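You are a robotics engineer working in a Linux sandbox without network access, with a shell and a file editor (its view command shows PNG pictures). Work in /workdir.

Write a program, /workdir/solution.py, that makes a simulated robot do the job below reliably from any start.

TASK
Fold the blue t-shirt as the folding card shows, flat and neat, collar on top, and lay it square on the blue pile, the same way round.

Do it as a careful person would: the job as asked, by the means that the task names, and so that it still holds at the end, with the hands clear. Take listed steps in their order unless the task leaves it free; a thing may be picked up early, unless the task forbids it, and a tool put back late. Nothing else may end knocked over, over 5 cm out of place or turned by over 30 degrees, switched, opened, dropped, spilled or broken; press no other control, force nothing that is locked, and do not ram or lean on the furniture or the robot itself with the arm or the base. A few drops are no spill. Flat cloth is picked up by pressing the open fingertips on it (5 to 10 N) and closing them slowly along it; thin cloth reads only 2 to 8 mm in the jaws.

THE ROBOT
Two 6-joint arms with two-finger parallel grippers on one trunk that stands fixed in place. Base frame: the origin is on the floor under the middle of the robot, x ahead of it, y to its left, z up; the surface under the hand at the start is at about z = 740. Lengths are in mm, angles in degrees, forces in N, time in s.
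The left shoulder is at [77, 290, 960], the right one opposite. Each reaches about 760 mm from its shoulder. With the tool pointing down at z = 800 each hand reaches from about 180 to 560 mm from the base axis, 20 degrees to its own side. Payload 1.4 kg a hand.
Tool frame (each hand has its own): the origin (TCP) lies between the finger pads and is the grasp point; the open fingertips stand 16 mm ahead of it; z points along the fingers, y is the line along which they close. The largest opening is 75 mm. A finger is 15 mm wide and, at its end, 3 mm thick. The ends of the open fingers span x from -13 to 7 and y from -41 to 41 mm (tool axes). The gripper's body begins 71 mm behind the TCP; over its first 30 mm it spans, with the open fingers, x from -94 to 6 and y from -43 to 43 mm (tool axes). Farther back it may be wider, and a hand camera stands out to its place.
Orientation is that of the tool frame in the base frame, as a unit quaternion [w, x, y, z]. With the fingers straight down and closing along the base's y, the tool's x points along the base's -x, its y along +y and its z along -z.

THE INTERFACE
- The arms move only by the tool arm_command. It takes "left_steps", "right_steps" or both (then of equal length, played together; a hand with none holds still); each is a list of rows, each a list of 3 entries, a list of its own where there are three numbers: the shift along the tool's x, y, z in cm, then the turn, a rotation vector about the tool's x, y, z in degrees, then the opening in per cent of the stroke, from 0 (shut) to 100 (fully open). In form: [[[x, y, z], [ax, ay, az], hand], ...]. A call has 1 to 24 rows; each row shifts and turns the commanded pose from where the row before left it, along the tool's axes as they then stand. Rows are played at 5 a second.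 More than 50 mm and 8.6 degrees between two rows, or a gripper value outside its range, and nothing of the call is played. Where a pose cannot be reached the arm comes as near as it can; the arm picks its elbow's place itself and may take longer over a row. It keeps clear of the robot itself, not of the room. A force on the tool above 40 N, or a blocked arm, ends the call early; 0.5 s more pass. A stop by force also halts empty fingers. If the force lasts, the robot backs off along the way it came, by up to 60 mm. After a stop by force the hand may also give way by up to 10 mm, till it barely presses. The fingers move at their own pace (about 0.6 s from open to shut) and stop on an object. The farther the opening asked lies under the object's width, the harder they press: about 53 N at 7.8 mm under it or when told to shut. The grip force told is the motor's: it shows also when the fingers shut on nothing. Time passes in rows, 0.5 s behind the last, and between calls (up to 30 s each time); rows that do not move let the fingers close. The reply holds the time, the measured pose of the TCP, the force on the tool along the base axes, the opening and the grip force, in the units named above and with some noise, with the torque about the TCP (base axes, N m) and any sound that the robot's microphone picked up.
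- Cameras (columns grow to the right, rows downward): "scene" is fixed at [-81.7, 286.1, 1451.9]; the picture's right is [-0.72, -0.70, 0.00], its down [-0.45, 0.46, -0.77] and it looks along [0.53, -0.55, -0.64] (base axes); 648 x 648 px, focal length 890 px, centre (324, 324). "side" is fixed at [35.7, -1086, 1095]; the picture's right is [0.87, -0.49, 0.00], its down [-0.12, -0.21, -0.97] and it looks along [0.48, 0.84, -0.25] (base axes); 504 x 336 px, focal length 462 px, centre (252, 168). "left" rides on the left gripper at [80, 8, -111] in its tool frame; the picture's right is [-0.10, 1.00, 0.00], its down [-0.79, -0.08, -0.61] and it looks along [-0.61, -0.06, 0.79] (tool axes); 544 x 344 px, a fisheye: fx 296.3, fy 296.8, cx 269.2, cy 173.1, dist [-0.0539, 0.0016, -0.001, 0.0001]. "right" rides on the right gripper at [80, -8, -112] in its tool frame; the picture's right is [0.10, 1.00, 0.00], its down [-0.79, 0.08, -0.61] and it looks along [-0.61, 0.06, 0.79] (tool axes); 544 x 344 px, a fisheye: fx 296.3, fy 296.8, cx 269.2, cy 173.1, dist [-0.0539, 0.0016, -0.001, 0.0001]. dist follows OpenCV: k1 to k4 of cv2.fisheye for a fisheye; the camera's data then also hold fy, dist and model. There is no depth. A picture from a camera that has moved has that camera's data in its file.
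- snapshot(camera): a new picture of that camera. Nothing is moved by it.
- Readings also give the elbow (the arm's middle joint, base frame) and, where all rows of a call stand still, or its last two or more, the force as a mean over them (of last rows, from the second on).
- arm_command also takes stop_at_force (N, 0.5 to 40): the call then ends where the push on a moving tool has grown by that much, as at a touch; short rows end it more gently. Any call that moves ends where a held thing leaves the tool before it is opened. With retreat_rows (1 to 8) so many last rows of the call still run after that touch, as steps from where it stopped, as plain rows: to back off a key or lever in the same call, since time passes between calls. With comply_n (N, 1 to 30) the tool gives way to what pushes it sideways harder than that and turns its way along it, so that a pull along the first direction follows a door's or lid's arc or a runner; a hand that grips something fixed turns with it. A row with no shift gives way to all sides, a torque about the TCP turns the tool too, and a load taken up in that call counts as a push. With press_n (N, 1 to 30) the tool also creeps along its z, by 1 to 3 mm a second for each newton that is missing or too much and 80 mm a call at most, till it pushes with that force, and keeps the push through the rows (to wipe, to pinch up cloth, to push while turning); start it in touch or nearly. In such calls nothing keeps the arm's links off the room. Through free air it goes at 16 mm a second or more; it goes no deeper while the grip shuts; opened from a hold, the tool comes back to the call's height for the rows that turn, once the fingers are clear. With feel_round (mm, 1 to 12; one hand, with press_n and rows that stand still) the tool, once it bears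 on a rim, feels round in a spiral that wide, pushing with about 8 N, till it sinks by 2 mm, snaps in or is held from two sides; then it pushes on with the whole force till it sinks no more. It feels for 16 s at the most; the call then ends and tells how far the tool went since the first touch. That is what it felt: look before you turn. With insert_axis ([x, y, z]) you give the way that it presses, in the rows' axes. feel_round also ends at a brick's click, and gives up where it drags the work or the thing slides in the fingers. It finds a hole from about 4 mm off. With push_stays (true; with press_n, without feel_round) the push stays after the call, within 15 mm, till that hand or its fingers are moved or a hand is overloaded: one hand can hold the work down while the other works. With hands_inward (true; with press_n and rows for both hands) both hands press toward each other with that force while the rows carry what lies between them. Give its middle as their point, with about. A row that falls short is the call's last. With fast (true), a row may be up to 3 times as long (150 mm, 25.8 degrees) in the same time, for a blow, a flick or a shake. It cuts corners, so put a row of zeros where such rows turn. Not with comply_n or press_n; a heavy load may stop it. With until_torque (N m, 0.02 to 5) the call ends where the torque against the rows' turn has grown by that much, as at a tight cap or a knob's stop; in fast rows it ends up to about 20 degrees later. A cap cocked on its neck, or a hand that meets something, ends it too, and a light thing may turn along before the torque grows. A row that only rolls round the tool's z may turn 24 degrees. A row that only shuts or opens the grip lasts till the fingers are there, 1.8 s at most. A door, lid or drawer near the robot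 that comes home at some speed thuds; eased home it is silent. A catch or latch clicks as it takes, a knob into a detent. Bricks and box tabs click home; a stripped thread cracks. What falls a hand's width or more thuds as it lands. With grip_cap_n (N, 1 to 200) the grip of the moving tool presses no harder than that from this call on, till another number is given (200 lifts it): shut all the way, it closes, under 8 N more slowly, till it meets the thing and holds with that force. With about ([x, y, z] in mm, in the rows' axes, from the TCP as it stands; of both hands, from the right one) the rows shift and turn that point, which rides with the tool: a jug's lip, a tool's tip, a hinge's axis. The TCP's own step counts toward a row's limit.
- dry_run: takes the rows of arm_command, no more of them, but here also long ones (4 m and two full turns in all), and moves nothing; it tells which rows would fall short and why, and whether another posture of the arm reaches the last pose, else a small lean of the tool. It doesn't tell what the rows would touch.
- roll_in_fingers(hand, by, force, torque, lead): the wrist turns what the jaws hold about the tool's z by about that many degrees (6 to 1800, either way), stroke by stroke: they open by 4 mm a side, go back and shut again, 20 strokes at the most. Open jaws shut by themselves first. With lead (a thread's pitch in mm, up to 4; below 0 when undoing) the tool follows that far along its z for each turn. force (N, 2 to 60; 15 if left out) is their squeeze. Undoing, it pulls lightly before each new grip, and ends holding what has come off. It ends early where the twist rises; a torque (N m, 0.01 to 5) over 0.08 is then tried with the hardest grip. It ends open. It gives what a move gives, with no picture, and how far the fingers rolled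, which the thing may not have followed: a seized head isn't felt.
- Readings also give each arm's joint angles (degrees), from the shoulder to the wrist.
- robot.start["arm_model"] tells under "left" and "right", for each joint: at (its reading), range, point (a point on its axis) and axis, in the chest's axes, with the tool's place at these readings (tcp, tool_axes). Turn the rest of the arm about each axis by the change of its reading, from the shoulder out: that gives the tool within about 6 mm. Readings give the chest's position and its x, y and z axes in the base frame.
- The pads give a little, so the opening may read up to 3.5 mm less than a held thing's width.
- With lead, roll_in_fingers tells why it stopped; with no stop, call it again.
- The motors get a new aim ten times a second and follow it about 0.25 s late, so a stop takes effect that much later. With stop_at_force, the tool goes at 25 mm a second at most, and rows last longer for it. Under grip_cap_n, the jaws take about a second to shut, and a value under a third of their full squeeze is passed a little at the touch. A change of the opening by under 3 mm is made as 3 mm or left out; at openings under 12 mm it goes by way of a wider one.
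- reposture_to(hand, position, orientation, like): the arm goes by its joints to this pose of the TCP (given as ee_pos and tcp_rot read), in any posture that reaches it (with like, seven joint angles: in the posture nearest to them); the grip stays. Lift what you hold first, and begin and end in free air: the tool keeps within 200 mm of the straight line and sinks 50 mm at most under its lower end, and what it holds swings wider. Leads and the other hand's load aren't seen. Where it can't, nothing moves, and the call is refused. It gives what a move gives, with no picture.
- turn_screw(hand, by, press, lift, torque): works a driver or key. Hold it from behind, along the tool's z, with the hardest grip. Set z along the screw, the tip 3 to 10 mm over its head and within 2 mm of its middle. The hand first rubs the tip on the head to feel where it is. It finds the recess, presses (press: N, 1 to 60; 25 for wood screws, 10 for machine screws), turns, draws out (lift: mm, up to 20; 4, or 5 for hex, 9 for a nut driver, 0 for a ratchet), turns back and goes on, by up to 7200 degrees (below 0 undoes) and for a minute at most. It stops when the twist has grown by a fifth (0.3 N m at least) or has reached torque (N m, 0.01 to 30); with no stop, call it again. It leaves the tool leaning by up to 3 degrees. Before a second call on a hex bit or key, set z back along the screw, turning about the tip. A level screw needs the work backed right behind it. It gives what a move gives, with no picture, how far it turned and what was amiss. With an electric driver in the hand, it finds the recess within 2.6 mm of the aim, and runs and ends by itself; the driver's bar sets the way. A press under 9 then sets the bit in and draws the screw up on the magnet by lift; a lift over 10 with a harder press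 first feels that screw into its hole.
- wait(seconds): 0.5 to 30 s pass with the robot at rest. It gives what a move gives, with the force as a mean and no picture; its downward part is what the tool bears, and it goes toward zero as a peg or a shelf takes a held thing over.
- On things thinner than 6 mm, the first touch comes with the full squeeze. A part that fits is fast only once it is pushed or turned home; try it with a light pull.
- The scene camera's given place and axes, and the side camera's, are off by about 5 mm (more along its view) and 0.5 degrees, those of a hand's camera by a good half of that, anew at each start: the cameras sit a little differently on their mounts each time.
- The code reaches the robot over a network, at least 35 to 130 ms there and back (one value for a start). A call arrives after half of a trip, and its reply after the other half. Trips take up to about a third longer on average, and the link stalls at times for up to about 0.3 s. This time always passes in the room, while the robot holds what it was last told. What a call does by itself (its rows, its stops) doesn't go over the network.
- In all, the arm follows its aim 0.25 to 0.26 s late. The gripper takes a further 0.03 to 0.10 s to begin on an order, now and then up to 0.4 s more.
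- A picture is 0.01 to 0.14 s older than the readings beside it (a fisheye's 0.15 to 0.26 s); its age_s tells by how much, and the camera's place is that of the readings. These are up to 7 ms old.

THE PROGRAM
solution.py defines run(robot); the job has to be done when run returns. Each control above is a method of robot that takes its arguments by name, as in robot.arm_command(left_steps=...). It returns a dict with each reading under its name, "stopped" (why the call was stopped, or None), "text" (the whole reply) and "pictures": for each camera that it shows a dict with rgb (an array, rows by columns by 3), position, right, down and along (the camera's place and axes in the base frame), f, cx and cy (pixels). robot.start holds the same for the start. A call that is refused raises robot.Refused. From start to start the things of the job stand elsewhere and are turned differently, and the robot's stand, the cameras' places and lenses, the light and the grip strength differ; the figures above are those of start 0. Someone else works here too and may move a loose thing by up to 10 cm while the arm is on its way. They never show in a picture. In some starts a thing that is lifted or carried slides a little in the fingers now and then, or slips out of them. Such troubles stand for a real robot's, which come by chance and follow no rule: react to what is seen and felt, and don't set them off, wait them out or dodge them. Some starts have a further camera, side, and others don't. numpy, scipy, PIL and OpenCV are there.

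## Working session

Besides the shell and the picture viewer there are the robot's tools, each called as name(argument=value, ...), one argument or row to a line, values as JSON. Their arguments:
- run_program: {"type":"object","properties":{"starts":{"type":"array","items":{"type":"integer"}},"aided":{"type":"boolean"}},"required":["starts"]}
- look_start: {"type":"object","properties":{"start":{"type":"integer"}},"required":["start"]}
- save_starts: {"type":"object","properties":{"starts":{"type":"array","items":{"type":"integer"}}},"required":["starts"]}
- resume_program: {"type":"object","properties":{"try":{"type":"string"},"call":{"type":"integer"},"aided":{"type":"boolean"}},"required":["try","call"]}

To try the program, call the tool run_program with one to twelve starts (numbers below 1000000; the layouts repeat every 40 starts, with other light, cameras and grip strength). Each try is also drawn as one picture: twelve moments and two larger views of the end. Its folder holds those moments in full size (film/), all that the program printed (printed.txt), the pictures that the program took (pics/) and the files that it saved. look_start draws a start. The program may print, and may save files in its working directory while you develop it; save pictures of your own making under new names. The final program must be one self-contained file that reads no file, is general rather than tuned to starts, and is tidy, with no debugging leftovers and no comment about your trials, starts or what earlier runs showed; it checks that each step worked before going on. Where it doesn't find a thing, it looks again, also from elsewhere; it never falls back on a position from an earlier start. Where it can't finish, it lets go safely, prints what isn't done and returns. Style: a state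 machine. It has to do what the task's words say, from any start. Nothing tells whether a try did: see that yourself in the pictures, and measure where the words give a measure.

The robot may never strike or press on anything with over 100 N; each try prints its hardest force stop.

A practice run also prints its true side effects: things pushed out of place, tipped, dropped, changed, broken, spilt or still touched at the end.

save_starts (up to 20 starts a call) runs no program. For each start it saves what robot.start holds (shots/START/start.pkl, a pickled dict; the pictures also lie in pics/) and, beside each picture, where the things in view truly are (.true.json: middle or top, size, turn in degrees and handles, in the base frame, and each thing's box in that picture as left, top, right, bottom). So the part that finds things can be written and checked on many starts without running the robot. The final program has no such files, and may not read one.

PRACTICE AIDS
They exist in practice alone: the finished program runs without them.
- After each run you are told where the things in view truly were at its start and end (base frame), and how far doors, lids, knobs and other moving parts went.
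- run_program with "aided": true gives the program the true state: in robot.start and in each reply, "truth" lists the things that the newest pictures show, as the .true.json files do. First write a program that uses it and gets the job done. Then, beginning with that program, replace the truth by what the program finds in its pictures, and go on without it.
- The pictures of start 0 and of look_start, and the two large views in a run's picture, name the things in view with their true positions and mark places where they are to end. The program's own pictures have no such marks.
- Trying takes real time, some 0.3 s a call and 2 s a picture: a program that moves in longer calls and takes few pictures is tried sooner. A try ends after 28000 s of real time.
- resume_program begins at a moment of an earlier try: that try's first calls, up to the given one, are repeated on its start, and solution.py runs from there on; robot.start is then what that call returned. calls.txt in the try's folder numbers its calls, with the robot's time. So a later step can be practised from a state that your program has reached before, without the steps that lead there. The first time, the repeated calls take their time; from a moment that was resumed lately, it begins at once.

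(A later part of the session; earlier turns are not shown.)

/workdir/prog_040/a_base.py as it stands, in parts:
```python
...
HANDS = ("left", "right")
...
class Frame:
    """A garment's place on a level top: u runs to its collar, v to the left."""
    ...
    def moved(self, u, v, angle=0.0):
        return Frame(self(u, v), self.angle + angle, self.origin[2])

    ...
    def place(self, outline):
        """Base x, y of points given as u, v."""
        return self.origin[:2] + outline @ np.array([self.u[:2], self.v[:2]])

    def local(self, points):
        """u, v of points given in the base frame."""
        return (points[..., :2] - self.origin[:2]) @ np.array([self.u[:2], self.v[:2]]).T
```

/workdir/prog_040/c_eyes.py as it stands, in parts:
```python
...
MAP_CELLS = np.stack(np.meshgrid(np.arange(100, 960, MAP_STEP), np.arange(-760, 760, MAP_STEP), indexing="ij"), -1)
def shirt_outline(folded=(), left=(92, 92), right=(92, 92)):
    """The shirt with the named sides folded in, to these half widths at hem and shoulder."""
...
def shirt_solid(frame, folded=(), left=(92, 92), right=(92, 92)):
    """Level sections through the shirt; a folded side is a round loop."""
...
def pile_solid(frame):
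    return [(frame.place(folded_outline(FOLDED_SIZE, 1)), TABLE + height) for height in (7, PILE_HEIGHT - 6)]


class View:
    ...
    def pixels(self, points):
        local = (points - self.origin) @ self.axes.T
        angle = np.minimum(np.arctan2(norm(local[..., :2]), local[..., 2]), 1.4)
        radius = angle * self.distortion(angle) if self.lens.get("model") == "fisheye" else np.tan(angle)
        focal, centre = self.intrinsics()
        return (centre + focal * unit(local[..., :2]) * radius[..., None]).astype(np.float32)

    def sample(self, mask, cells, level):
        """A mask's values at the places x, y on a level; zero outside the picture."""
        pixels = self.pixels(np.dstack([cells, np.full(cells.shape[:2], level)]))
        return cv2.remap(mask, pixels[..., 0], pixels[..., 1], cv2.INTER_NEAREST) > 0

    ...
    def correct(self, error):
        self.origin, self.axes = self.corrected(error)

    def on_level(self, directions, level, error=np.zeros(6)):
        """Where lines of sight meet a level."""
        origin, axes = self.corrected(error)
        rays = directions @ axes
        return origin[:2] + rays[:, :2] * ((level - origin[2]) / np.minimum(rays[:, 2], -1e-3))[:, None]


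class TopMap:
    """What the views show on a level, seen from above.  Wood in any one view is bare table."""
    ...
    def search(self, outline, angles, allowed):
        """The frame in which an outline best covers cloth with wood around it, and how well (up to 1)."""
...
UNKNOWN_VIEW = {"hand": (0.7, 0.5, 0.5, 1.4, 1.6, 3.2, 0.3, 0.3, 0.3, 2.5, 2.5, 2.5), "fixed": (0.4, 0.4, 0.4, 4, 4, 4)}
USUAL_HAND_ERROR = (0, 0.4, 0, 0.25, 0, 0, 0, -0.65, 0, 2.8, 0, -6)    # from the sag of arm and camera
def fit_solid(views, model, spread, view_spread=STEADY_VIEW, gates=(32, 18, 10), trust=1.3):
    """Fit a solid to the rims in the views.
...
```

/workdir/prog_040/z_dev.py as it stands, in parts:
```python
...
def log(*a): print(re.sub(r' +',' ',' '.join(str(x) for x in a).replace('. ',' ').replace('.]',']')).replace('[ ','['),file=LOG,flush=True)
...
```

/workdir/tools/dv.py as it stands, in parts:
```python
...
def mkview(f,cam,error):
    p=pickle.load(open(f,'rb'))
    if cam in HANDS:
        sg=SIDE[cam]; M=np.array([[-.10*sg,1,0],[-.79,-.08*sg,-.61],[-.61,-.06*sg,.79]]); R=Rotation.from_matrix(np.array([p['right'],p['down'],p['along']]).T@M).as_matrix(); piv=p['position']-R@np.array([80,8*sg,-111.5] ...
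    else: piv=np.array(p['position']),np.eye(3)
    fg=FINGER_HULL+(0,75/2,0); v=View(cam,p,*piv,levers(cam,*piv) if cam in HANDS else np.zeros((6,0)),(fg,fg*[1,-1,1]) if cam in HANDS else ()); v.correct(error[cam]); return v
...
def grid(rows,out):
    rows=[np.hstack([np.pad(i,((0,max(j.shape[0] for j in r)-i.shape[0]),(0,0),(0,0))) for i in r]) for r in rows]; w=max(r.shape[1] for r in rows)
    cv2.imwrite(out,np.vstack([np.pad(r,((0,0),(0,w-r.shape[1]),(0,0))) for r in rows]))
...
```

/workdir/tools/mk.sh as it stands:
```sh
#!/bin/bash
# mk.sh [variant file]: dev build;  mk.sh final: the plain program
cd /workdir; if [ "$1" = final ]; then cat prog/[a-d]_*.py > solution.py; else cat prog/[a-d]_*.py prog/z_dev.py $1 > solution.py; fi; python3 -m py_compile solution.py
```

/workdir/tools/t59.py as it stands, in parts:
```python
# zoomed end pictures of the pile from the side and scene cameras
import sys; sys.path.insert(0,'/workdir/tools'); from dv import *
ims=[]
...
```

run_program(
  starts=[1001,1002,1003,1004,1005,1006,1007,1008,1009,1010,1011,1012],
  aided=false,
)

```text
start 1001: the program ran to its end; ended at 251 s after 141 calls; force stops 0; side effects: none; picture: runs/041_start1001/film.png
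truly, at the start (base frame, mm): blue t-shirt middle [561.0, 158.0, 742.0], its own corners (two of the hem, then the upper outer ends) [[331.0, -11.0, 742.0], [328.0, 322.0, 742.0], [674.0, 411.0, 743.0], [678.0, -94.0, 743.0]], the middle of its top edge [764.0, 160.0, 742.0], 100% lying open; folded blue t-shirt middle [428.0, -342.0, 792.0], turned -94.0 degrees; folded blue t-shirt middle [438.0, -346.0, 771.0], turned -92.0 degrees; folded blue t-shirt middle [432.0, -342.0, 750.0], turned -95.0 degrees
truly, at the end (base frame, mm): blue t-shirt middle [404.0, -343.0, 815.0], its own corners (two of the hem, then the upper outer ends) [[476.0, -290.0, 809.0], [490.0, -403.0, 815.0], [467.0, -329.0, 808.0], [460.0, -362.0, 813.0]], the middle of its top edge [520.0, -355.0, 804.0], 29% lying open; folded blue t-shirt middle [428.0, -342.0, 792.0], turned -94.0 degrees; folded blue t-shirt middle [438.0, -346.0, 771.0], turned -92.0 degrees; folded blue t-shirt middle [432.0, -342.0, 750.0], turned -95.0 degrees
The shirt is folded and on the pile.

start 1002: the program ran to its end; ended at 218 s after 125 calls; force stops 1, the hardest at 40 N; side effects: none; picture: runs/041_start1002/film.png
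truly, at the start (base frame, mm): blue t-shirt middle [554.0, 81.0, 742.0], its own corners (two of the hem, then the upper outer ends) [[314.0, -73.0, 742.0], [331.0, 260.0, 742.0], [682.0, 328.0, 743.0], [656.0, -176.0, 743.0]], the middle of its top edge [757.0, 71.0, 742.0], 100% lying open; folded blue t-shirt middle [461.0, -295.0, 792.0], turned -86.0 degrees; folded blue t-shirt middle [474.0, -292.0, 771.0], turned -85.0 degrees; folded blue t-shirt middle [467.0, -290.0, 750.0], turned -88.0 degrees
truly, at the end (base frame, mm): blue t-shirt middle [485.0, 81.0, 748.0], its own corners (two of the hem, then the upper outer ends) [[266.0, 72.0, 746.0], [277.0, 116.0, 752.0], [614.0, 20.0, 760.0], [619.0, 139.0, 759.0]], the middle of its top edge [678.0, 85.0, 742.0], 44% lying open; folded blue t-shirt middle [461.0, -298.0, 792.0], turned -86.0 degrees; folded blue t-shirt middle [474.0, -294.0, 771.0], turned -85.0 degrees; folded blue t-shirt middle [468.0, -291.0, 750.0], turned -88.0 degrees
Stopping: could not fold the hem up
Not done: fold the hem up; lay the shirt on the pile

start 1003: the program ran to its end; ended at 231 s after 122 calls; force stops 0; side effects: none; picture: runs/041_start1003/film.png
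truly, at the start (base frame, mm): blue t-shirt middle [425.0, 40.0, 742.0], its own corners (two of the hem, then the upper outer ends) [[196.0, -131.0, 742.0], [191.0, 202.0, 742.0], [534.0, 293.0, 742.0], [544.0, -210.0, 743.0]], the middle of its top edge [628.0, 43.0, 742.0], 100% lying open; folded blue t-shirt middle [378.0, -363.0, 792.0], turned -109.0 degrees; folded blue t-shirt middle [386.0, -370.0, 771.0], turned -107.0 degrees; folded blue t-shirt middle [382.0, -361.0, 750.0], turned -110.0 degrees
truly, at the end (base frame, mm): blue t-shirt middle [372.0, -357.0, 816.0], its own corners (two of the hem, then the upper outer ends) [[468.0, -322.0, 805.0], [441.0, -430.0, 811.0], [424.0, -327.0, 821.0], [407.0, -417.0, 824.0]], the middle of its top edge [478.0, -398.0, 804.0], 27% lying open; folded blue t-shirt middle [378.0, -363.0, 792.0], turned -109.0 degrees; folded blue t-shirt middle [386.0, -370.0, 771.0], turned -107.0 degrees; folded blue t-shirt middle [382.0, -361.0, 750.0], turned -110.0 degrees; folding card middle [691.0, -445.0, 873.0], turned -81.0 degrees
The shirt is folded and on the pile.

start 1004: the program ran to its end; ended at 234 s after 134 calls; force stops 0; side effects: none; picture: runs/041_start1004/film.png
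truly, at the start (base frame, mm): blue t-shirt middle [440.0, 88.0, 742.0], its own corners (two of the hem, then the upper outer ends) [[255.0, -129.0, 742.0], [175.0, 194.0, 742.0], [491.0, 361.0, 743.0], [612.0, -129.0, 743.0]], the middle of its top edge [637.0, 137.0, 742.0], 100% lying open; folded blue t-shirt middle [352.0, -346.0, 792.0], turned -79.0 degrees; folded blue t-shirt middle [364.0, -340.0, 771.0], turned -78.0 degrees; folded blue t-shirt middle [357.0, -336.0, 750.0], turned -81.0 degrees
truly, at the end (base frame, mm): blue t-shirt middle [344.0, -354.0, 816.0], its own corners (two of the hem, then the upper outer ends) [[410.0, -268.0, 804.0], [427.0, -392.0, 814.0], [379.0, -288.0, 816.0], [403.0, -405.0, 823.0]], the middle of its top edge [455.0, -333.0, 804.0], 26% lying open; folded blue t-shirt middle [352.0, -346.0, 792.0], turned -79.0 degrees; folded blue t-shirt middle [364.0, -340.0, 771.0], turned -78.0 degrees; folded blue t-shirt middle [357.0, -336.0, 750.0], turned -81.0 degrees; folding card middle [624.0, -478.0, 873.0], turned -92.0 degrees
The shirt is folded and on the pile.

start 1005: the program ran to its end; ended at 245 s after 136 calls; force stops 0; side effects: none; picture: runs/041_start1005/film.png
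truly, at the start (base frame, mm): blue t-shirt middle [513.0, 91.0, 742.0], its own corners (two of the hem, then the upper outer ends) [[302.0, -100.0, 742.0], [264.0, 231.0, 742.0], [599.0, 355.0, 743.0], [656.0, -146.0, 743.0]], the middle of its top edge [715.0, 114.0, 742.0], 100% lying open; folded blue t-shirt middle [390.0, -341.0, 792.0], turned -94.0 degrees; folded blue t-shirt middle [400.0, -346.0, 771.0], turned -93.0 degrees; folded blue t-shirt middle [394.0, -342.0, 750.0], turned -95.0 degrees
truly, at the end (base frame, mm): blue t-shirt middle [374.0, -341.0, 816.0], its own corners (two of the hem, then the upper outer ends) [[485.0, -278.0, 804.0], [459.0, -375.0, 819.0], [425.0, -307.0, 810.0], [397.0, -383.0, 817.0]], the middle of its top edge [481.0, -370.0, 807.0], 27% lying open; folded blue t-shirt middle [390.0, -341.0, 792.0], turned -94.0 degrees; folded blue t-shirt middle [400.0, -346.0, 771.0], turned -93.0 degrees; folded blue t-shirt middle [394.0, -342.0, 750.0], turned -95.0 degrees; folding card middle [693.0, -393.0, 873.0], turned -89.0 degrees
The shirt is folded and on the pile.

start 1006: the program ran to its end; ended at 240 s after 134 calls; force stops 0; side effects: none; picture: runs/041_start1006/film.png
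truly, at the start (base frame, mm): blue t-shirt middle [477.0, 68.0, 742.0], its own corners (two of the hem, then the upper outer ends) [[283.0, -141.0, 742.0], [217.0, 186.0, 742.0], [540.0, 338.0, 743.0], [639.0, -157.0, 743.0]], the middle of its top edge [676.0, 108.0, 742.0], 100% lying open; folded blue t-shirt middle [351.0, -439.0, 792.0], turned -90.0 degrees; folded blue t-shirt middle [364.0, -440.0, 771.0], turned -89.0 degrees; folded blue t-shirt middle [356.0, -437.0, 750.0], turned -91.0 degrees
truly, at the end (base frame, mm): blue t-shirt middle [344.0, -438.0, 816.0], its own corners (two of the hem, then the upper outer ends) [[440.0, -391.0, 812.0], [408.0, -489.0, 814.0], [409.0, -414.0, 809.0], [380.0, -466.0, 818.0]], the middle of its top edge [455.0, -437.0, 804.0], 27% lying open; folded blue t-shirt middle [351.0, -439.0, 792.0], turned -90.0 degrees; folded blue t-shirt middle [364.0, -440.0, 771.0], turned -89.0 degrees; folded blue t-shirt middle [356.0, -437.0, 750.0], turned -91.0 degrees; folding card middle [633.0, -501.0, 873.0], turned -91.0 degrees
The shirt is folded and on the pile.

start 1007: the program ran to its end; ended at 217 s after 123 calls; force stops 0; side effects: none; picture: runs/041_start1007/film.png
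truly, at the start (base frame, mm): blue t-shirt middle [447.0, 48.0, 742.0], its own corners (two of the hem, then the upper outer ends) [[206.0, -104.0, 742.0], [226.0, 228.0, 742.0], [576.0, 294.0, 743.0], [547.0, -210.0, 743.0]], the middle of its top edge [650.0, 37.0, 742.0], 100% lying open; folded blue t-shirt middle [323.0, -371.0, 792.0], turned -87.0 degrees; folded blue t-shirt middle [336.0, -370.0, 771.0], turned -86.0 degrees; folded blue t-shirt middle [330.0, -367.0, 750.0], turned -89.0 degrees
truly, at the end (base frame, mm): blue t-shirt middle [310.0, -370.0, 817.0], its own corners (two of the hem, then the upper outer ends) [[390.0, -316.0, 804.0], [397.0, -404.0, 813.0], [359.0, -331.0, 821.0], [361.0, -428.0, 831.0]], the middle of its top edge [421.0, -362.0, 804.0], 26% lying open; folded blue t-shirt middle [323.0, -371.0, 792.0], turned -87.0 degrees; folded blue t-shirt middle [336.0, -370.0, 771.0], turned -86.0 degrees; folded blue t-shirt middle [330.0, -367.0, 750.0], turned -89.0 degrees
The shirt is folded and on the pile.

start 1008: the program ran to its end; ended at 246 s after 148 calls; force stops 0; side effects: none; picture: runs/041_start1008/film.png
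truly, at the start (base frame, mm): blue t-shirt middle [503.0, 103.0, 742.0], its own corners (two of the hem, then the upper outer ends) [[286.0, -82.0, 742.0], [259.0, 250.0, 742.0], [597.0, 364.0, 743.0], [639.0, -139.0, 743.0]], the middle of its top edge [705.0, 120.0, 742.0], 100% lying open; folded blue t-shirt middle [360.0, -331.0, 792.0], turned -79.0 degrees; folded blue t-shirt middle [372.0, -326.0, 771.0], turned -78.0 degrees; folded blue t-shirt middle [366.0, -322.0, 750.0], turned -80.0 degrees
truly, at the end (base frame, mm): blue t-shirt middle [351.0, -327.0, 815.0], its own corners (two of the hem, then the upper outer ends) [[413.0, -260.0, 808.0], [442.0, -357.0, 809.0], [398.0, -272.0, 819.0], [418.0, -366.0, 821.0]], the middle of its top edge [468.0, -309.0, 804.0], 27% lying open; folded blue t-shirt middle [360.0, -331.0, 792.0], turned -79.0 degrees; folded blue t-shirt middle [372.0, -326.0, 771.0], turned -78.0 degrees; folded blue t-shirt middle [366.0, -322.0, 750.0], turned -80.0 degrees; folding card middle [702.0, -398.0, 873.0], turned -95.0 degrees
The shirt is folded and on the pile.

start 1009: the program ran to its end; ended at 265 s after 137 calls; force stops 0; side effects: none; picture: runs/041_start1009/film.png
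truly, at the start (base frame, mm): blue t-shirt middle [452.0, -28.0, 742.0], its own corners (two of the hem, then the upper outer ends) [[189.0, -138.0, 742.0], [264.0, 187.0, 742.0], [621.0, 192.0, 743.0], [507.0, -299.0, 743.0]], the middle of its top edge [650.0, -73.0, 742.0], 100% lying open; folded blue t-shirt middle [341.0, -473.0, 792.0], turned -87.0 degrees; folded blue t-shirt middle [353.0, -471.0, 771.0], turned -85.0 degrees; folded blue t-shirt middle [347.0, -468.0, 750.0], turned -88.0 degrees
truly, at the end (base frame, mm): blue t-shirt middle [326.0, -473.0, 817.0], its own corners (two of the hem, then the upper outer ends) [[397.0, -442.0, 810.0], [421.0, -515.0, 805.0], [389.0, -435.0, 816.0], [379.0, -514.0, 817.0]], the middle of its top edge [439.0, -457.0, 804.0], 26% lying open; folded blue t-shirt middle [341.0, -473.0, 792.0], turned -86.0 degrees; folded blue t-shirt middle [353.0, -471.0, 771.0], turned -85.0 degrees; folded blue t-shirt middle [347.0, -468.0, 750.0], turned -88.0 degrees; grey tote middle [596.0, 550.0, 777.0], turned 0.0 degrees
The shirt is folded and on the pile.

start 1010: the program ran to its end; ended at 251 s after 134 calls; force stops 0; side effects: none; picture: runs/041_start1010/film.png
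truly, at the start (base frame, mm): blue t-shirt middle [427.0, -73.0, 742.0], its own corners (two of the hem, then the upper outer ends) [[230.0, -279.0, 742.0], [169.0, 48.0, 742.0], [493.0, 196.0, 743.0], [586.0, -300.0, 743.0]], the middle of its top edge [626.0, -36.0, 742.0], 100% lying open; folded blue t-shirt middle [341.0, -436.0, 792.0], turned -83.0 degrees; folded blue t-shirt middle [354.0, -431.0, 771.0], turned -82.0 degrees; folded blue t-shirt middle [347.0, -428.0, 750.0], turned -84.0 degrees; folding card middle [622.0, -564.0, 873.0], turned -87.0 degrees
truly, at the end (base frame, mm): blue t-shirt middle [324.0, -441.0, 816.0], its own corners (two of the hem, then the upper outer ends) [[397.0, -360.0, 805.0], [415.0, -457.0, 804.0], [369.0, -383.0, 819.0], [371.0, -497.0, 822.0]], the middle of its top edge [437.0, -433.0, 804.0], 26% lying open; folded blue t-shirt middle [341.0, -436.0, 792.0], turned -83.0 degrees; folded blue t-shirt middle [354.0, -431.0, 771.0], turned -82.0 degrees; folded blue t-shirt middle [347.0, -428.0, 750.0], turned -84.0 degrees; grey tote middle [596.0, 550.0, 777.0], turned 0.0 degrees; folding card middle [622.0, -564.0, 873.0], turned -87.0 degrees
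The shirt is folded and on the pile.

start 1011: the program ran to its end; ended at 248 s after 134 calls; force stops 0; side effects: none; picture: runs/041_start1011/film.png
truly, at the start (base frame, mm): blue t-shirt middle [433.0, 81.0, 742.0], its own corners (two of the hem, then the upper outer ends) [[188.0, -65.0, 742.0], [217.0, 267.0, 742.0], [569.0, 323.0, 743.0], [525.0, -180.0, 742.0]], the middle of its top edge [635.0, 64.0, 742.0], 100% lying open; folded blue t-shirt middle [308.0, -431.0, 792.0], turned -90.0 degrees; folded blue t-shirt middle [321.0, -432.0, 771.0], turned -89.0 degrees; folded blue t-shirt middle [313.0, -429.0, 750.0], turned -91.0 degrees
truly, at the end (base frame, mm): blue t-shirt middle [292.0, -425.0, 817.0], its own corners (two of the hem, then the upper outer ends) [[355.0, -340.0, 802.0], [363.0, -480.0, 820.0], [322.0, -368.0, 818.0], [355.0, -472.0, 831.0]], the middle of its top edge [409.0, -422.0, 804.0], 27% lying open; folded blue t-shirt middle [308.0, -431.0, 792.0], turned -90.0 degrees; folded blue t-shirt middle [321.0, -432.0, 771.0], turned -89.0 degrees; folded blue t-shirt middle [313.0, -429.0, 750.0], turned -91.0 degrees; folding card middle [603.0, -519.0, 873.0], turned -91.0 degrees
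The shirt is folded and on the pile.

start 1012: the program ran to its end; ended at 236 s after 135 calls; force stops 0; side effects: none; picture: runs/041_start1012/film.png
truly, at the start (base frame, mm): blue t-shirt middle [489.0, 54.0, 742.0], its own corners (two of the hem, then the upper outer ends) [[262.0, -119.0, 742.0], [253.0, 214.0, 742.0], [597.0, 309.0, 743.0], [611.0, -195.0, 743.0]], the middle of its top edge [692.0, 60.0, 742.0], 100% lying open; folded blue t-shirt middle [364.0, -386.0, 792.0], turned -77.0 degrees; folded blue t-shirt middle [376.0, -382.0, 771.0], turned -76.0 degrees; folded blue t-shirt middle [369.0, -377.0, 750.0], turned -79.0 degrees
truly, at the end (base frame, mm): blue t-shirt middle [348.0, -393.0, 817.0], its own corners (two of the hem, then the upper outer ends) [[414.0, -294.0, 808.0], [425.0, -420.0, 813.0], [384.0, -333.0, 816.0], [395.0, -439.0, 823.0]], the middle of its top edge [460.0, -372.0, 804.0], 25% lying open; folded blue t-shirt middle [364.0, -386.0, 792.0], turned -77.0 degrees; folded blue t-shirt middle [376.0, -382.0, 771.0], turned -76.0 degrees; folded blue t-shirt middle [369.0, -377.0, 750.0], turned -79.0 degrees; folding card middle [692.0, -434.0, 873.0], turned -99.0 degrees
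The shirt is folded and on the pile.
```

View /workdir/runs/041_start1002/film.png

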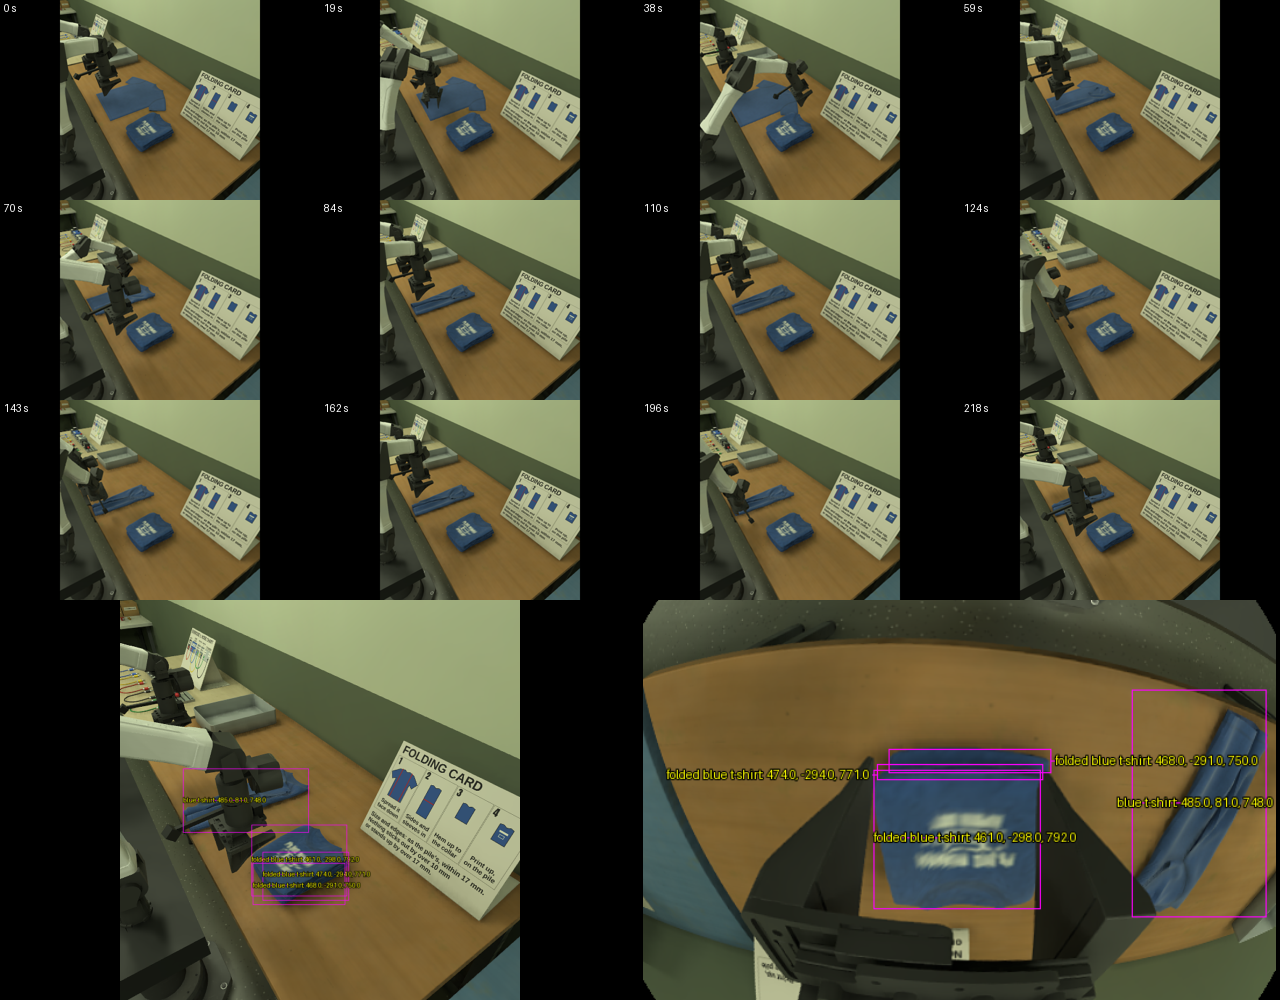

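```bash
cd /workdir; mkdir -p prog_041; cp prog/*.py prog_041/; cp solution.py prog_041/solution.py; ls runs/041_start1002 ; ls runs/041_start1002/pics | grep png | tr '\n' ' '; echo; awk '{printf "%s:%s%s ", $1,$2,substr($4,1,1)}' runs/041_start1002/calls.txt; echo; cat runs/041_start1002/pics/$(ls runs/041_start1002/pics | grep left.json | tail -1)
```

```text
calls.txt
film
film.png
pics
printed.txt
solution.py
000_left.png 000_right.png 000_scene.png 000_side.png 002_left.png 003_right.png 004_scene.png 008_left.png 009_right.png 021_left.png 022_right.png 023_scene.png 027_right.png 039_left.png 040_right.png 041_scene.png 045_left.png 057_left.png 058_right.png 059_scene.png 063_left.png 064_right.png 077_left.png 078_right.png 079_scene.png 083_left.png 084_right.png 095_left.png 096_right.png 097_scene.png 101_left.png 102_right.png 114_left.png 115_right.png 116_scene.png 120_left.png 121_right.png 130_left.png 131_right.png 132_scene.png 135_left.png 136_right.png 147_left.png 148_right.png 149_scene.png 
1:1.7a 2:1.8s 3:1.9s 4:2.0s 5:10.7a 6:11.7a 7:11.8s 8:11.8s 9:19.5a 10:20.6a 11:21.6a 12:23.1a 13:25.9a 14:26.7a 15:28.1a 16:31.7a 17:31.8s 18:31.8s 19:31.9s 20:37.9a 21:39.2a 22:39.3s 23:40.9a 24:42.4a 25:44.0a 26:45.7a 27:48.3a 28:52.7a 29:55.0a 30:58.7a 31:58.8s 32:58.9s 33:58.9s 34:64.9a 35:66.0a 36:66.1s 37:67.3a 38:68.7a 39:70.1a 40:71.5a 41:73.7a 42:77.4a 43:79.8a 44:83.4a 45:83.4s 46:83.5s 47:83.6s 48:91.5a 49:92.6a 50:92.7s 51:92.8s 52:94.0a 53:95.8a 54:97.2a 55:98.6a 56:100.0a 57:101.4a 58:103.7a 59:105.1a 60:109.5a 61:109.6s 62:109.7s 63:109.8s 64:117.2a 65:118.3a 66:118.4s 67:118.5s 68:119.8a 69:121.7a 70:123.0a 71:124.5a 72:125.9a 73:128.1a 74:129.5a 75:133.9a 76:134.0s 77:134.1s 78:134.2s 79:142.7a 80:143.9a 81:144.0s 82:144.1s 83:145.3a 84:147.1a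 85:148.5a 86:149.9a 87:151.3a 88:152.7a 89:154.9a 90:156.9a 91:161.4a 92:161.4s 93:161.6s 94:161.6s 95:169.2a 96:170.4a 97:170.5s 98:170.6s 99:171.8a 100:173.6a 101:175.1a 102:176.4a 103:178.7a 104:180.3a 105:184.8a 106:184.8s 107:184.9s 108:185.0s 109:193.0a 110:194.3a 111:194.4s 112:194.5s 113:195.7a 114:197.5a 115:198.9a 116:200.3a 117:201.7a 118:203.9a 119:205.5a 120:210.0a 121:210.0s 122:210.1s 123:210.2s 124:215.3a 125:218.0a 
{"position": [198.2, 219.6, 1070.7], "right": [0.0507, 0.9986, -0.0166], "down": [0.7935, -0.0301, 0.6078], "along": [0.6065, -0.044, -0.7939], "f": 296.3, "cx": 269.2, "cy": 173.1, "fy": 296.8, "dist": [-0.0539, 0.0016, -0.001, 0.0001], "model": "fisheye", "age_s": 0.189}
```

```bash
cd /workdir && python3 - <<'E'
import cv2,numpy as np
d='runs/041_start1002/pics/'
def L(n):
    im=cv2.imread(d+n+'.png')[::-1,::-1].astype(np.float32); im=np.ascontiguousarray(np.clip(im*min(2.6,215/np.percentile(im.max(2),85)),0,255).astype(np.uint8)); im=cv2.resize(im,(408,258)); cv2.putText(im,n,(3,13),0,.45,(255,255,255),1); return im
rows=[['021_left','022_right','027_right'],['039_left','040_right','045_left'],['057_left','058_right','077_left'],['063_left','064_right','147_left']]
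cv2.imwrite('v/f1002.png',np.vstack([np.hstack([L(n) for n in r]) for r in rows]))
E
```

```text
(no output)
```

View /workdir/v/f1002.png

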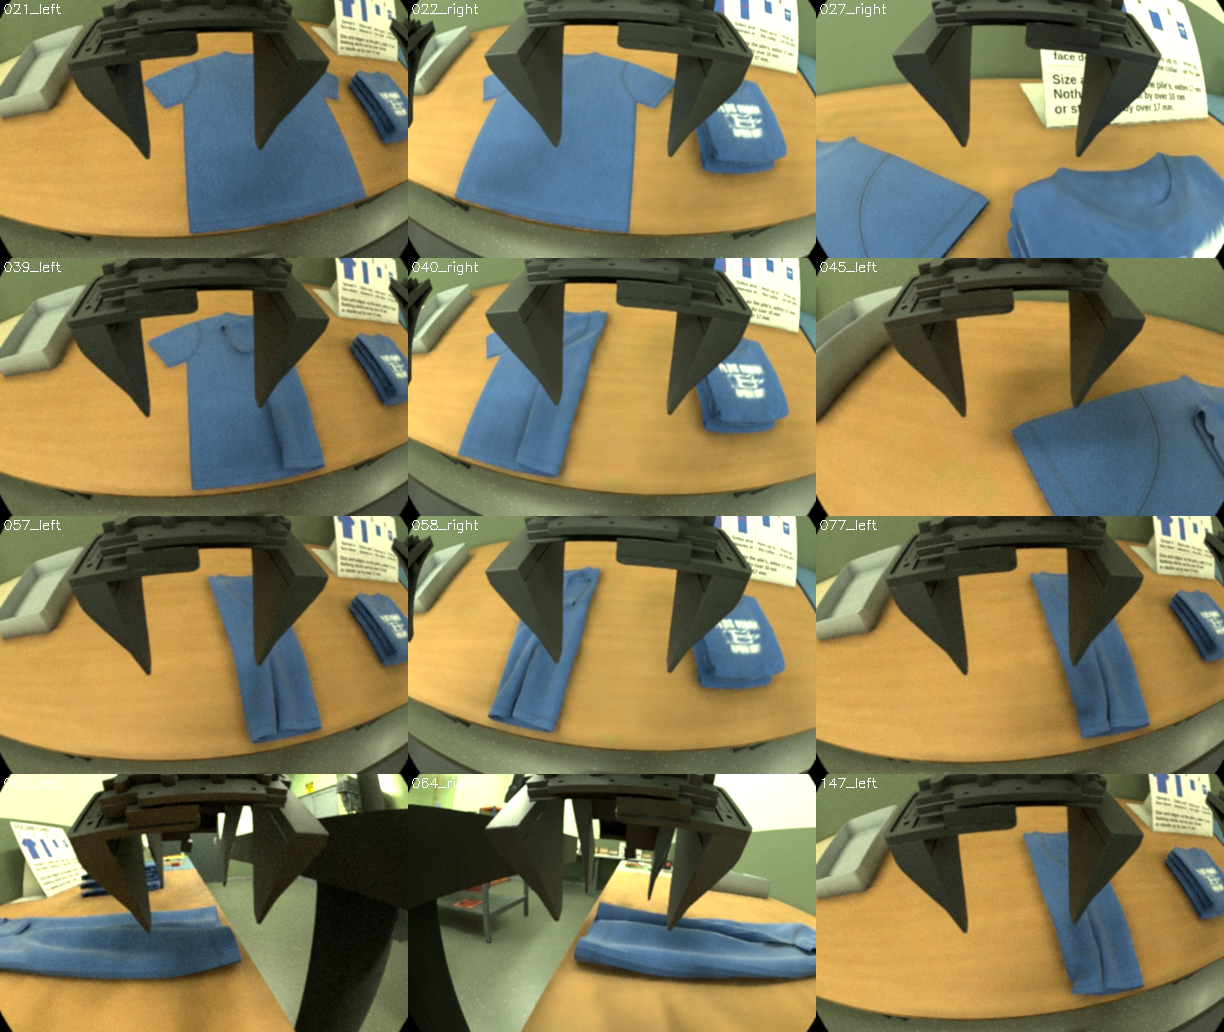

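```bash
cd /workdir && cat > var/v37.py <<'E'
STOP='inspect_bundle'
def variant(): log('VARIANT',0)
E
tools/mk.sh var/v37.py
cat > tools/plain.py <<'E'
# plain.py RUN truthfile out : measure unaided tries.  truth lines: start  pile x y yaw  neck x y z  (as told after the run)
import sys,json; sys.path.insert(0,'/workdir/tools'); from dv import *
run,tf,out=sys.argv[1:4]; K=1.25
def load(f,error):
    cam=f.split('_')[-1][:-4]; p=json.load(open(f[:-3]+'json')); p['rgb']=cv2.imread(f)[:,:,::-1].copy()
    for k in('position','right','down','along'): p[k]=np.array(p[k],float)
    pickle.dump(p,open('/tmp/_p.pkl','wb')); return mkview('/tmp/_p.pkl',cam,error)
ims=[]
for line in open(tf):
    if not line.strip() or line[0]=='#': continue
    s,px_,py_,yaw,nx,ny,nz=line.split(); P=Frame((float(px_),float(py_)),float(yaw)+90,802); neck=np.array([nx,ny,nz],float)
    fs=sorted(glob.glob(f'/workdir/runs/{run}_start{s}/pics/*.png'))
    err={**{h:np.array(USUAL_HAND_ERROR,float) for h in HANDS},'scene':np.zeros(6)}
    first=[f for f in fs if not os.path.basename(f).startswith('000')][:5]
    vs=[load(f,err) for f in first]; sh=TopMap(vs[:3]).search(shirt_outline(),range(-44,45,4),np.ones(MAP_CELLS.shape[:2],bool))[0]
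    for use,g in((vs[:3],(45,28,14,7)),(vs,(24,12,6))):
        x,e=fit_solid(use,lambda x:shirt_solid(sh.moved(*x)),(30,30,5),UNKNOWN_VIEW,g,trust=6); sh=sh.moved(*x)
        for v in vs:
            if v.camera in e: v.correct(e[v.camera])
        for c in e: err[c]=err[c]+e[c]
    rs=[f for f in fs if f.endswith('right.png')]
    # the two views of the bare pile were taken from the same places as the last two: they give the pile's place in them
    last=[load(f,err) for f in rs[-2:]]; bare=None
    for i in range(len(rs)-4,0,-1):
        a=[json.load(open(f[:-3]+'json'))['position'] for f in rs[i:i+2]]; n=[int(os.path.basename(f)[:3]) for f in rs[i:i+3]]
        between_=[f for f in fs if f.endswith('left.png') and n[1]<int(os.path.basename(f)[:3])<n[2]]
        if between_ and n[1]-n[0]<=3 and all(abs(P.local(np.array(q))[1])<130 for q in a): bare=[load(f,err) for f in rs[i:i+2]]; break
    x=fit_solid(bare,lambda x:pile_solid(Frame(P.moved(*x).origin,P.moved(*x).angle)),(25,25,10),{'hand':(.01,)*6})[0]; Q=P.moved(*x)
    uu,vv=np.meshgrid(np.arange(145,-150,-1/K),np.arange(135,-135,-1/K),indexing='ij'); cells=Q.place(np.dstack([uu,vv])); acc=[]
    for v in last:
        px=v.pixels(np.dstack([cells,np.full(uu.shape,810.)])); im=cv2.remap(v.lens['rgb'][:,:,::-1].copy(),px[...,0],px[...,1],cv2.INTER_CUBIC).astype(np.float32)
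        acc.append((np.clip(im*min(2.5,215/np.percentile(im.max(2),85)),0,255),v.sample(v.shown,cells,810.),Q.local(v.origin)[1]))
    acc.sort(key=lambda t:-t[2]); useL=np.where(acc[0][1]&acc[1][1],vv>0,acc[0][1]); im=np.ascontiguousarray(np.where(useL[...,None],acc[0][0],acc[1][0]).astype(np.uint8))
    pix=lambda q:np.c_[(135-q[:,1])*K,(145-q[:,0])*K].round().astype(np.int32)
    for m,c in((0,(0,255,255)),(15,(0,0,255)),(-25,(0,200,0))): cv2.polylines(im,[pix(np.array([(-1,-1),(1,-1),(1,1),(-1,1)])*[114.5+m,94.5+m])],1,c)
    n=P.local(neck); cv2.drawMarker(im,tuple(map(int,pix(n[None])[0])),(0,0,255),cv2.MARKER_CROSS,7)
    last.sort(key=lambda v:-Q.local(v.origin)[1]); L,R=(Q.local(v.on_level(v.rim,810.)) for v in last); L,R=(q[(abs(q[:,0])<100)&(abs(q[:,1])<150)] for q in(L,R))
    N=np.vstack([Q.local(v.on_level(v.rim,810.)) for v in last]); N=N[(abs(N[:,1])<80)&(abs(N[:,0])<170)]
    print(s,'neck',n.round(),'outline: left %d right %d near %d far %d'%(np.percentile(L[:,1],99),np.percentile(R[:,1],1),np.percentile(N[:,0],2),np.percentile(N[:,0],99)),'view off',x.round())
    cv2.putText(im,s,(3,13),0,.5,(0,0,0),1); ims.append(im)
grid([ims[i:i+4] for i in range(0,len(ims),4)],out)
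E
cat > v/t041.txt <<'E'
1001 428 -342 -94 520 -355 804
1003 378 -363 -109 478 -398 804
1004 352 -346 -79 455 -333 804
1005 390 -341 -94 481 -370 807
1006 351 -439 -90 455 -437 804
1007 323 -371 -87 421 -362 804
1008 360 -331 -79 468 -309 804
1009 341 -473 -86 439 -457 804
1010 341 -436 -83 437 -433 804
1011 308 -431 -90 409 -422 804
1012 364 -386 -77 460 -372 804
E
python3 tools/plain.py 041 v/t041.txt v/t41.png
```

```text
1001 neck [93. -7.] outline: left 96 right -112 near -127 far 110 view off [3. 7. 1.]
1003 neck [106.  -1.] outline: left 97 right -94 near -126 far 122 view off [-6. -1.  2.]
1004 neck [104.  -7.] outline: left 104 right -103 near -125 far 107 view off [-2.  3.  1.]
1005 neck [ 93. -23.] outline: left 102 right -104 near -130 far 112 view off [19.  4.  1.]
1006 neck [104.   2.] outline: left 109 right -105 near -126 far 116 view off [ 6. -3.  2.]
1007 neck [98.  4.] outline: left 99 right -98 near -128 far 112 view off [ 0. -6.  1.]
1008 neck [110.   1.] outline: left 106 right -98 near -127 far 120 view off [ 0. -8. -1.]
1009 neck [99.  9.] outline: left 96 right -99 near -119 far 113 view off [-17.  -8.   0.]
1010 neck [96. -9.] outline: left 98 right -106 near -123 far 106 view off [0. 0. 1.]
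1011 neck [101.   9.] outline: left 113 right -92 near -121 far 112 view off [-11. -11.  -1.]
1012 neck [97. -8.] outline: left 106 right -102 near -123 far 111 view off [ 0. -3.  1.]
```

run_program(
  starts=[1002],
  aided=true,
)

```text
start 1002: the program ran to its end; ended at 130 s after 74 calls; force stops 0; side effects: none; picture: runs/042_start1002/film.png
truly, at the start (base frame, mm): blue t-shirt middle [554.0, 81.0, 742.0], its own corners (two of the hem, then the upper outer ends) [[314.0, -73.0, 742.0], [331.0, 260.0, 742.0], [682.0, 328.0, 743.0], [656.0, -176.0, 743.0]], the middle of its top edge [757.0, 71.0, 742.0], 100% lying open; folded blue t-shirt middle [461.0, -295.0, 792.0], turned -86.0 degrees; folded blue t-shirt middle [474.0, -292.0, 771.0], turned -85.0 degrees; folded blue t-shirt middle [467.0, -290.0, 750.0], turned -88.0 degrees
truly, at the end (base frame, mm): blue t-shirt middle [527.0, 99.0, 754.0], its own corners (two of the hem, then the upper outer ends) [[587.0, 10.0, 772.0], [624.0, 158.0, 763.0], [568.0, 53.0, 749.0], [557.0, 133.0, 751.0]], the middle of its top edge [632.0, 122.0, 742.0], 26% lying open; folded blue t-shirt middle [461.0, -295.0, 792.0], turned -86.0 degrees; folded blue t-shirt middle [474.0, -292.0, 771.0], turned -85.0 degrees; folded blue t-shirt middle [467.0, -290.0, 750.0], turned -88.0 degrees
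```

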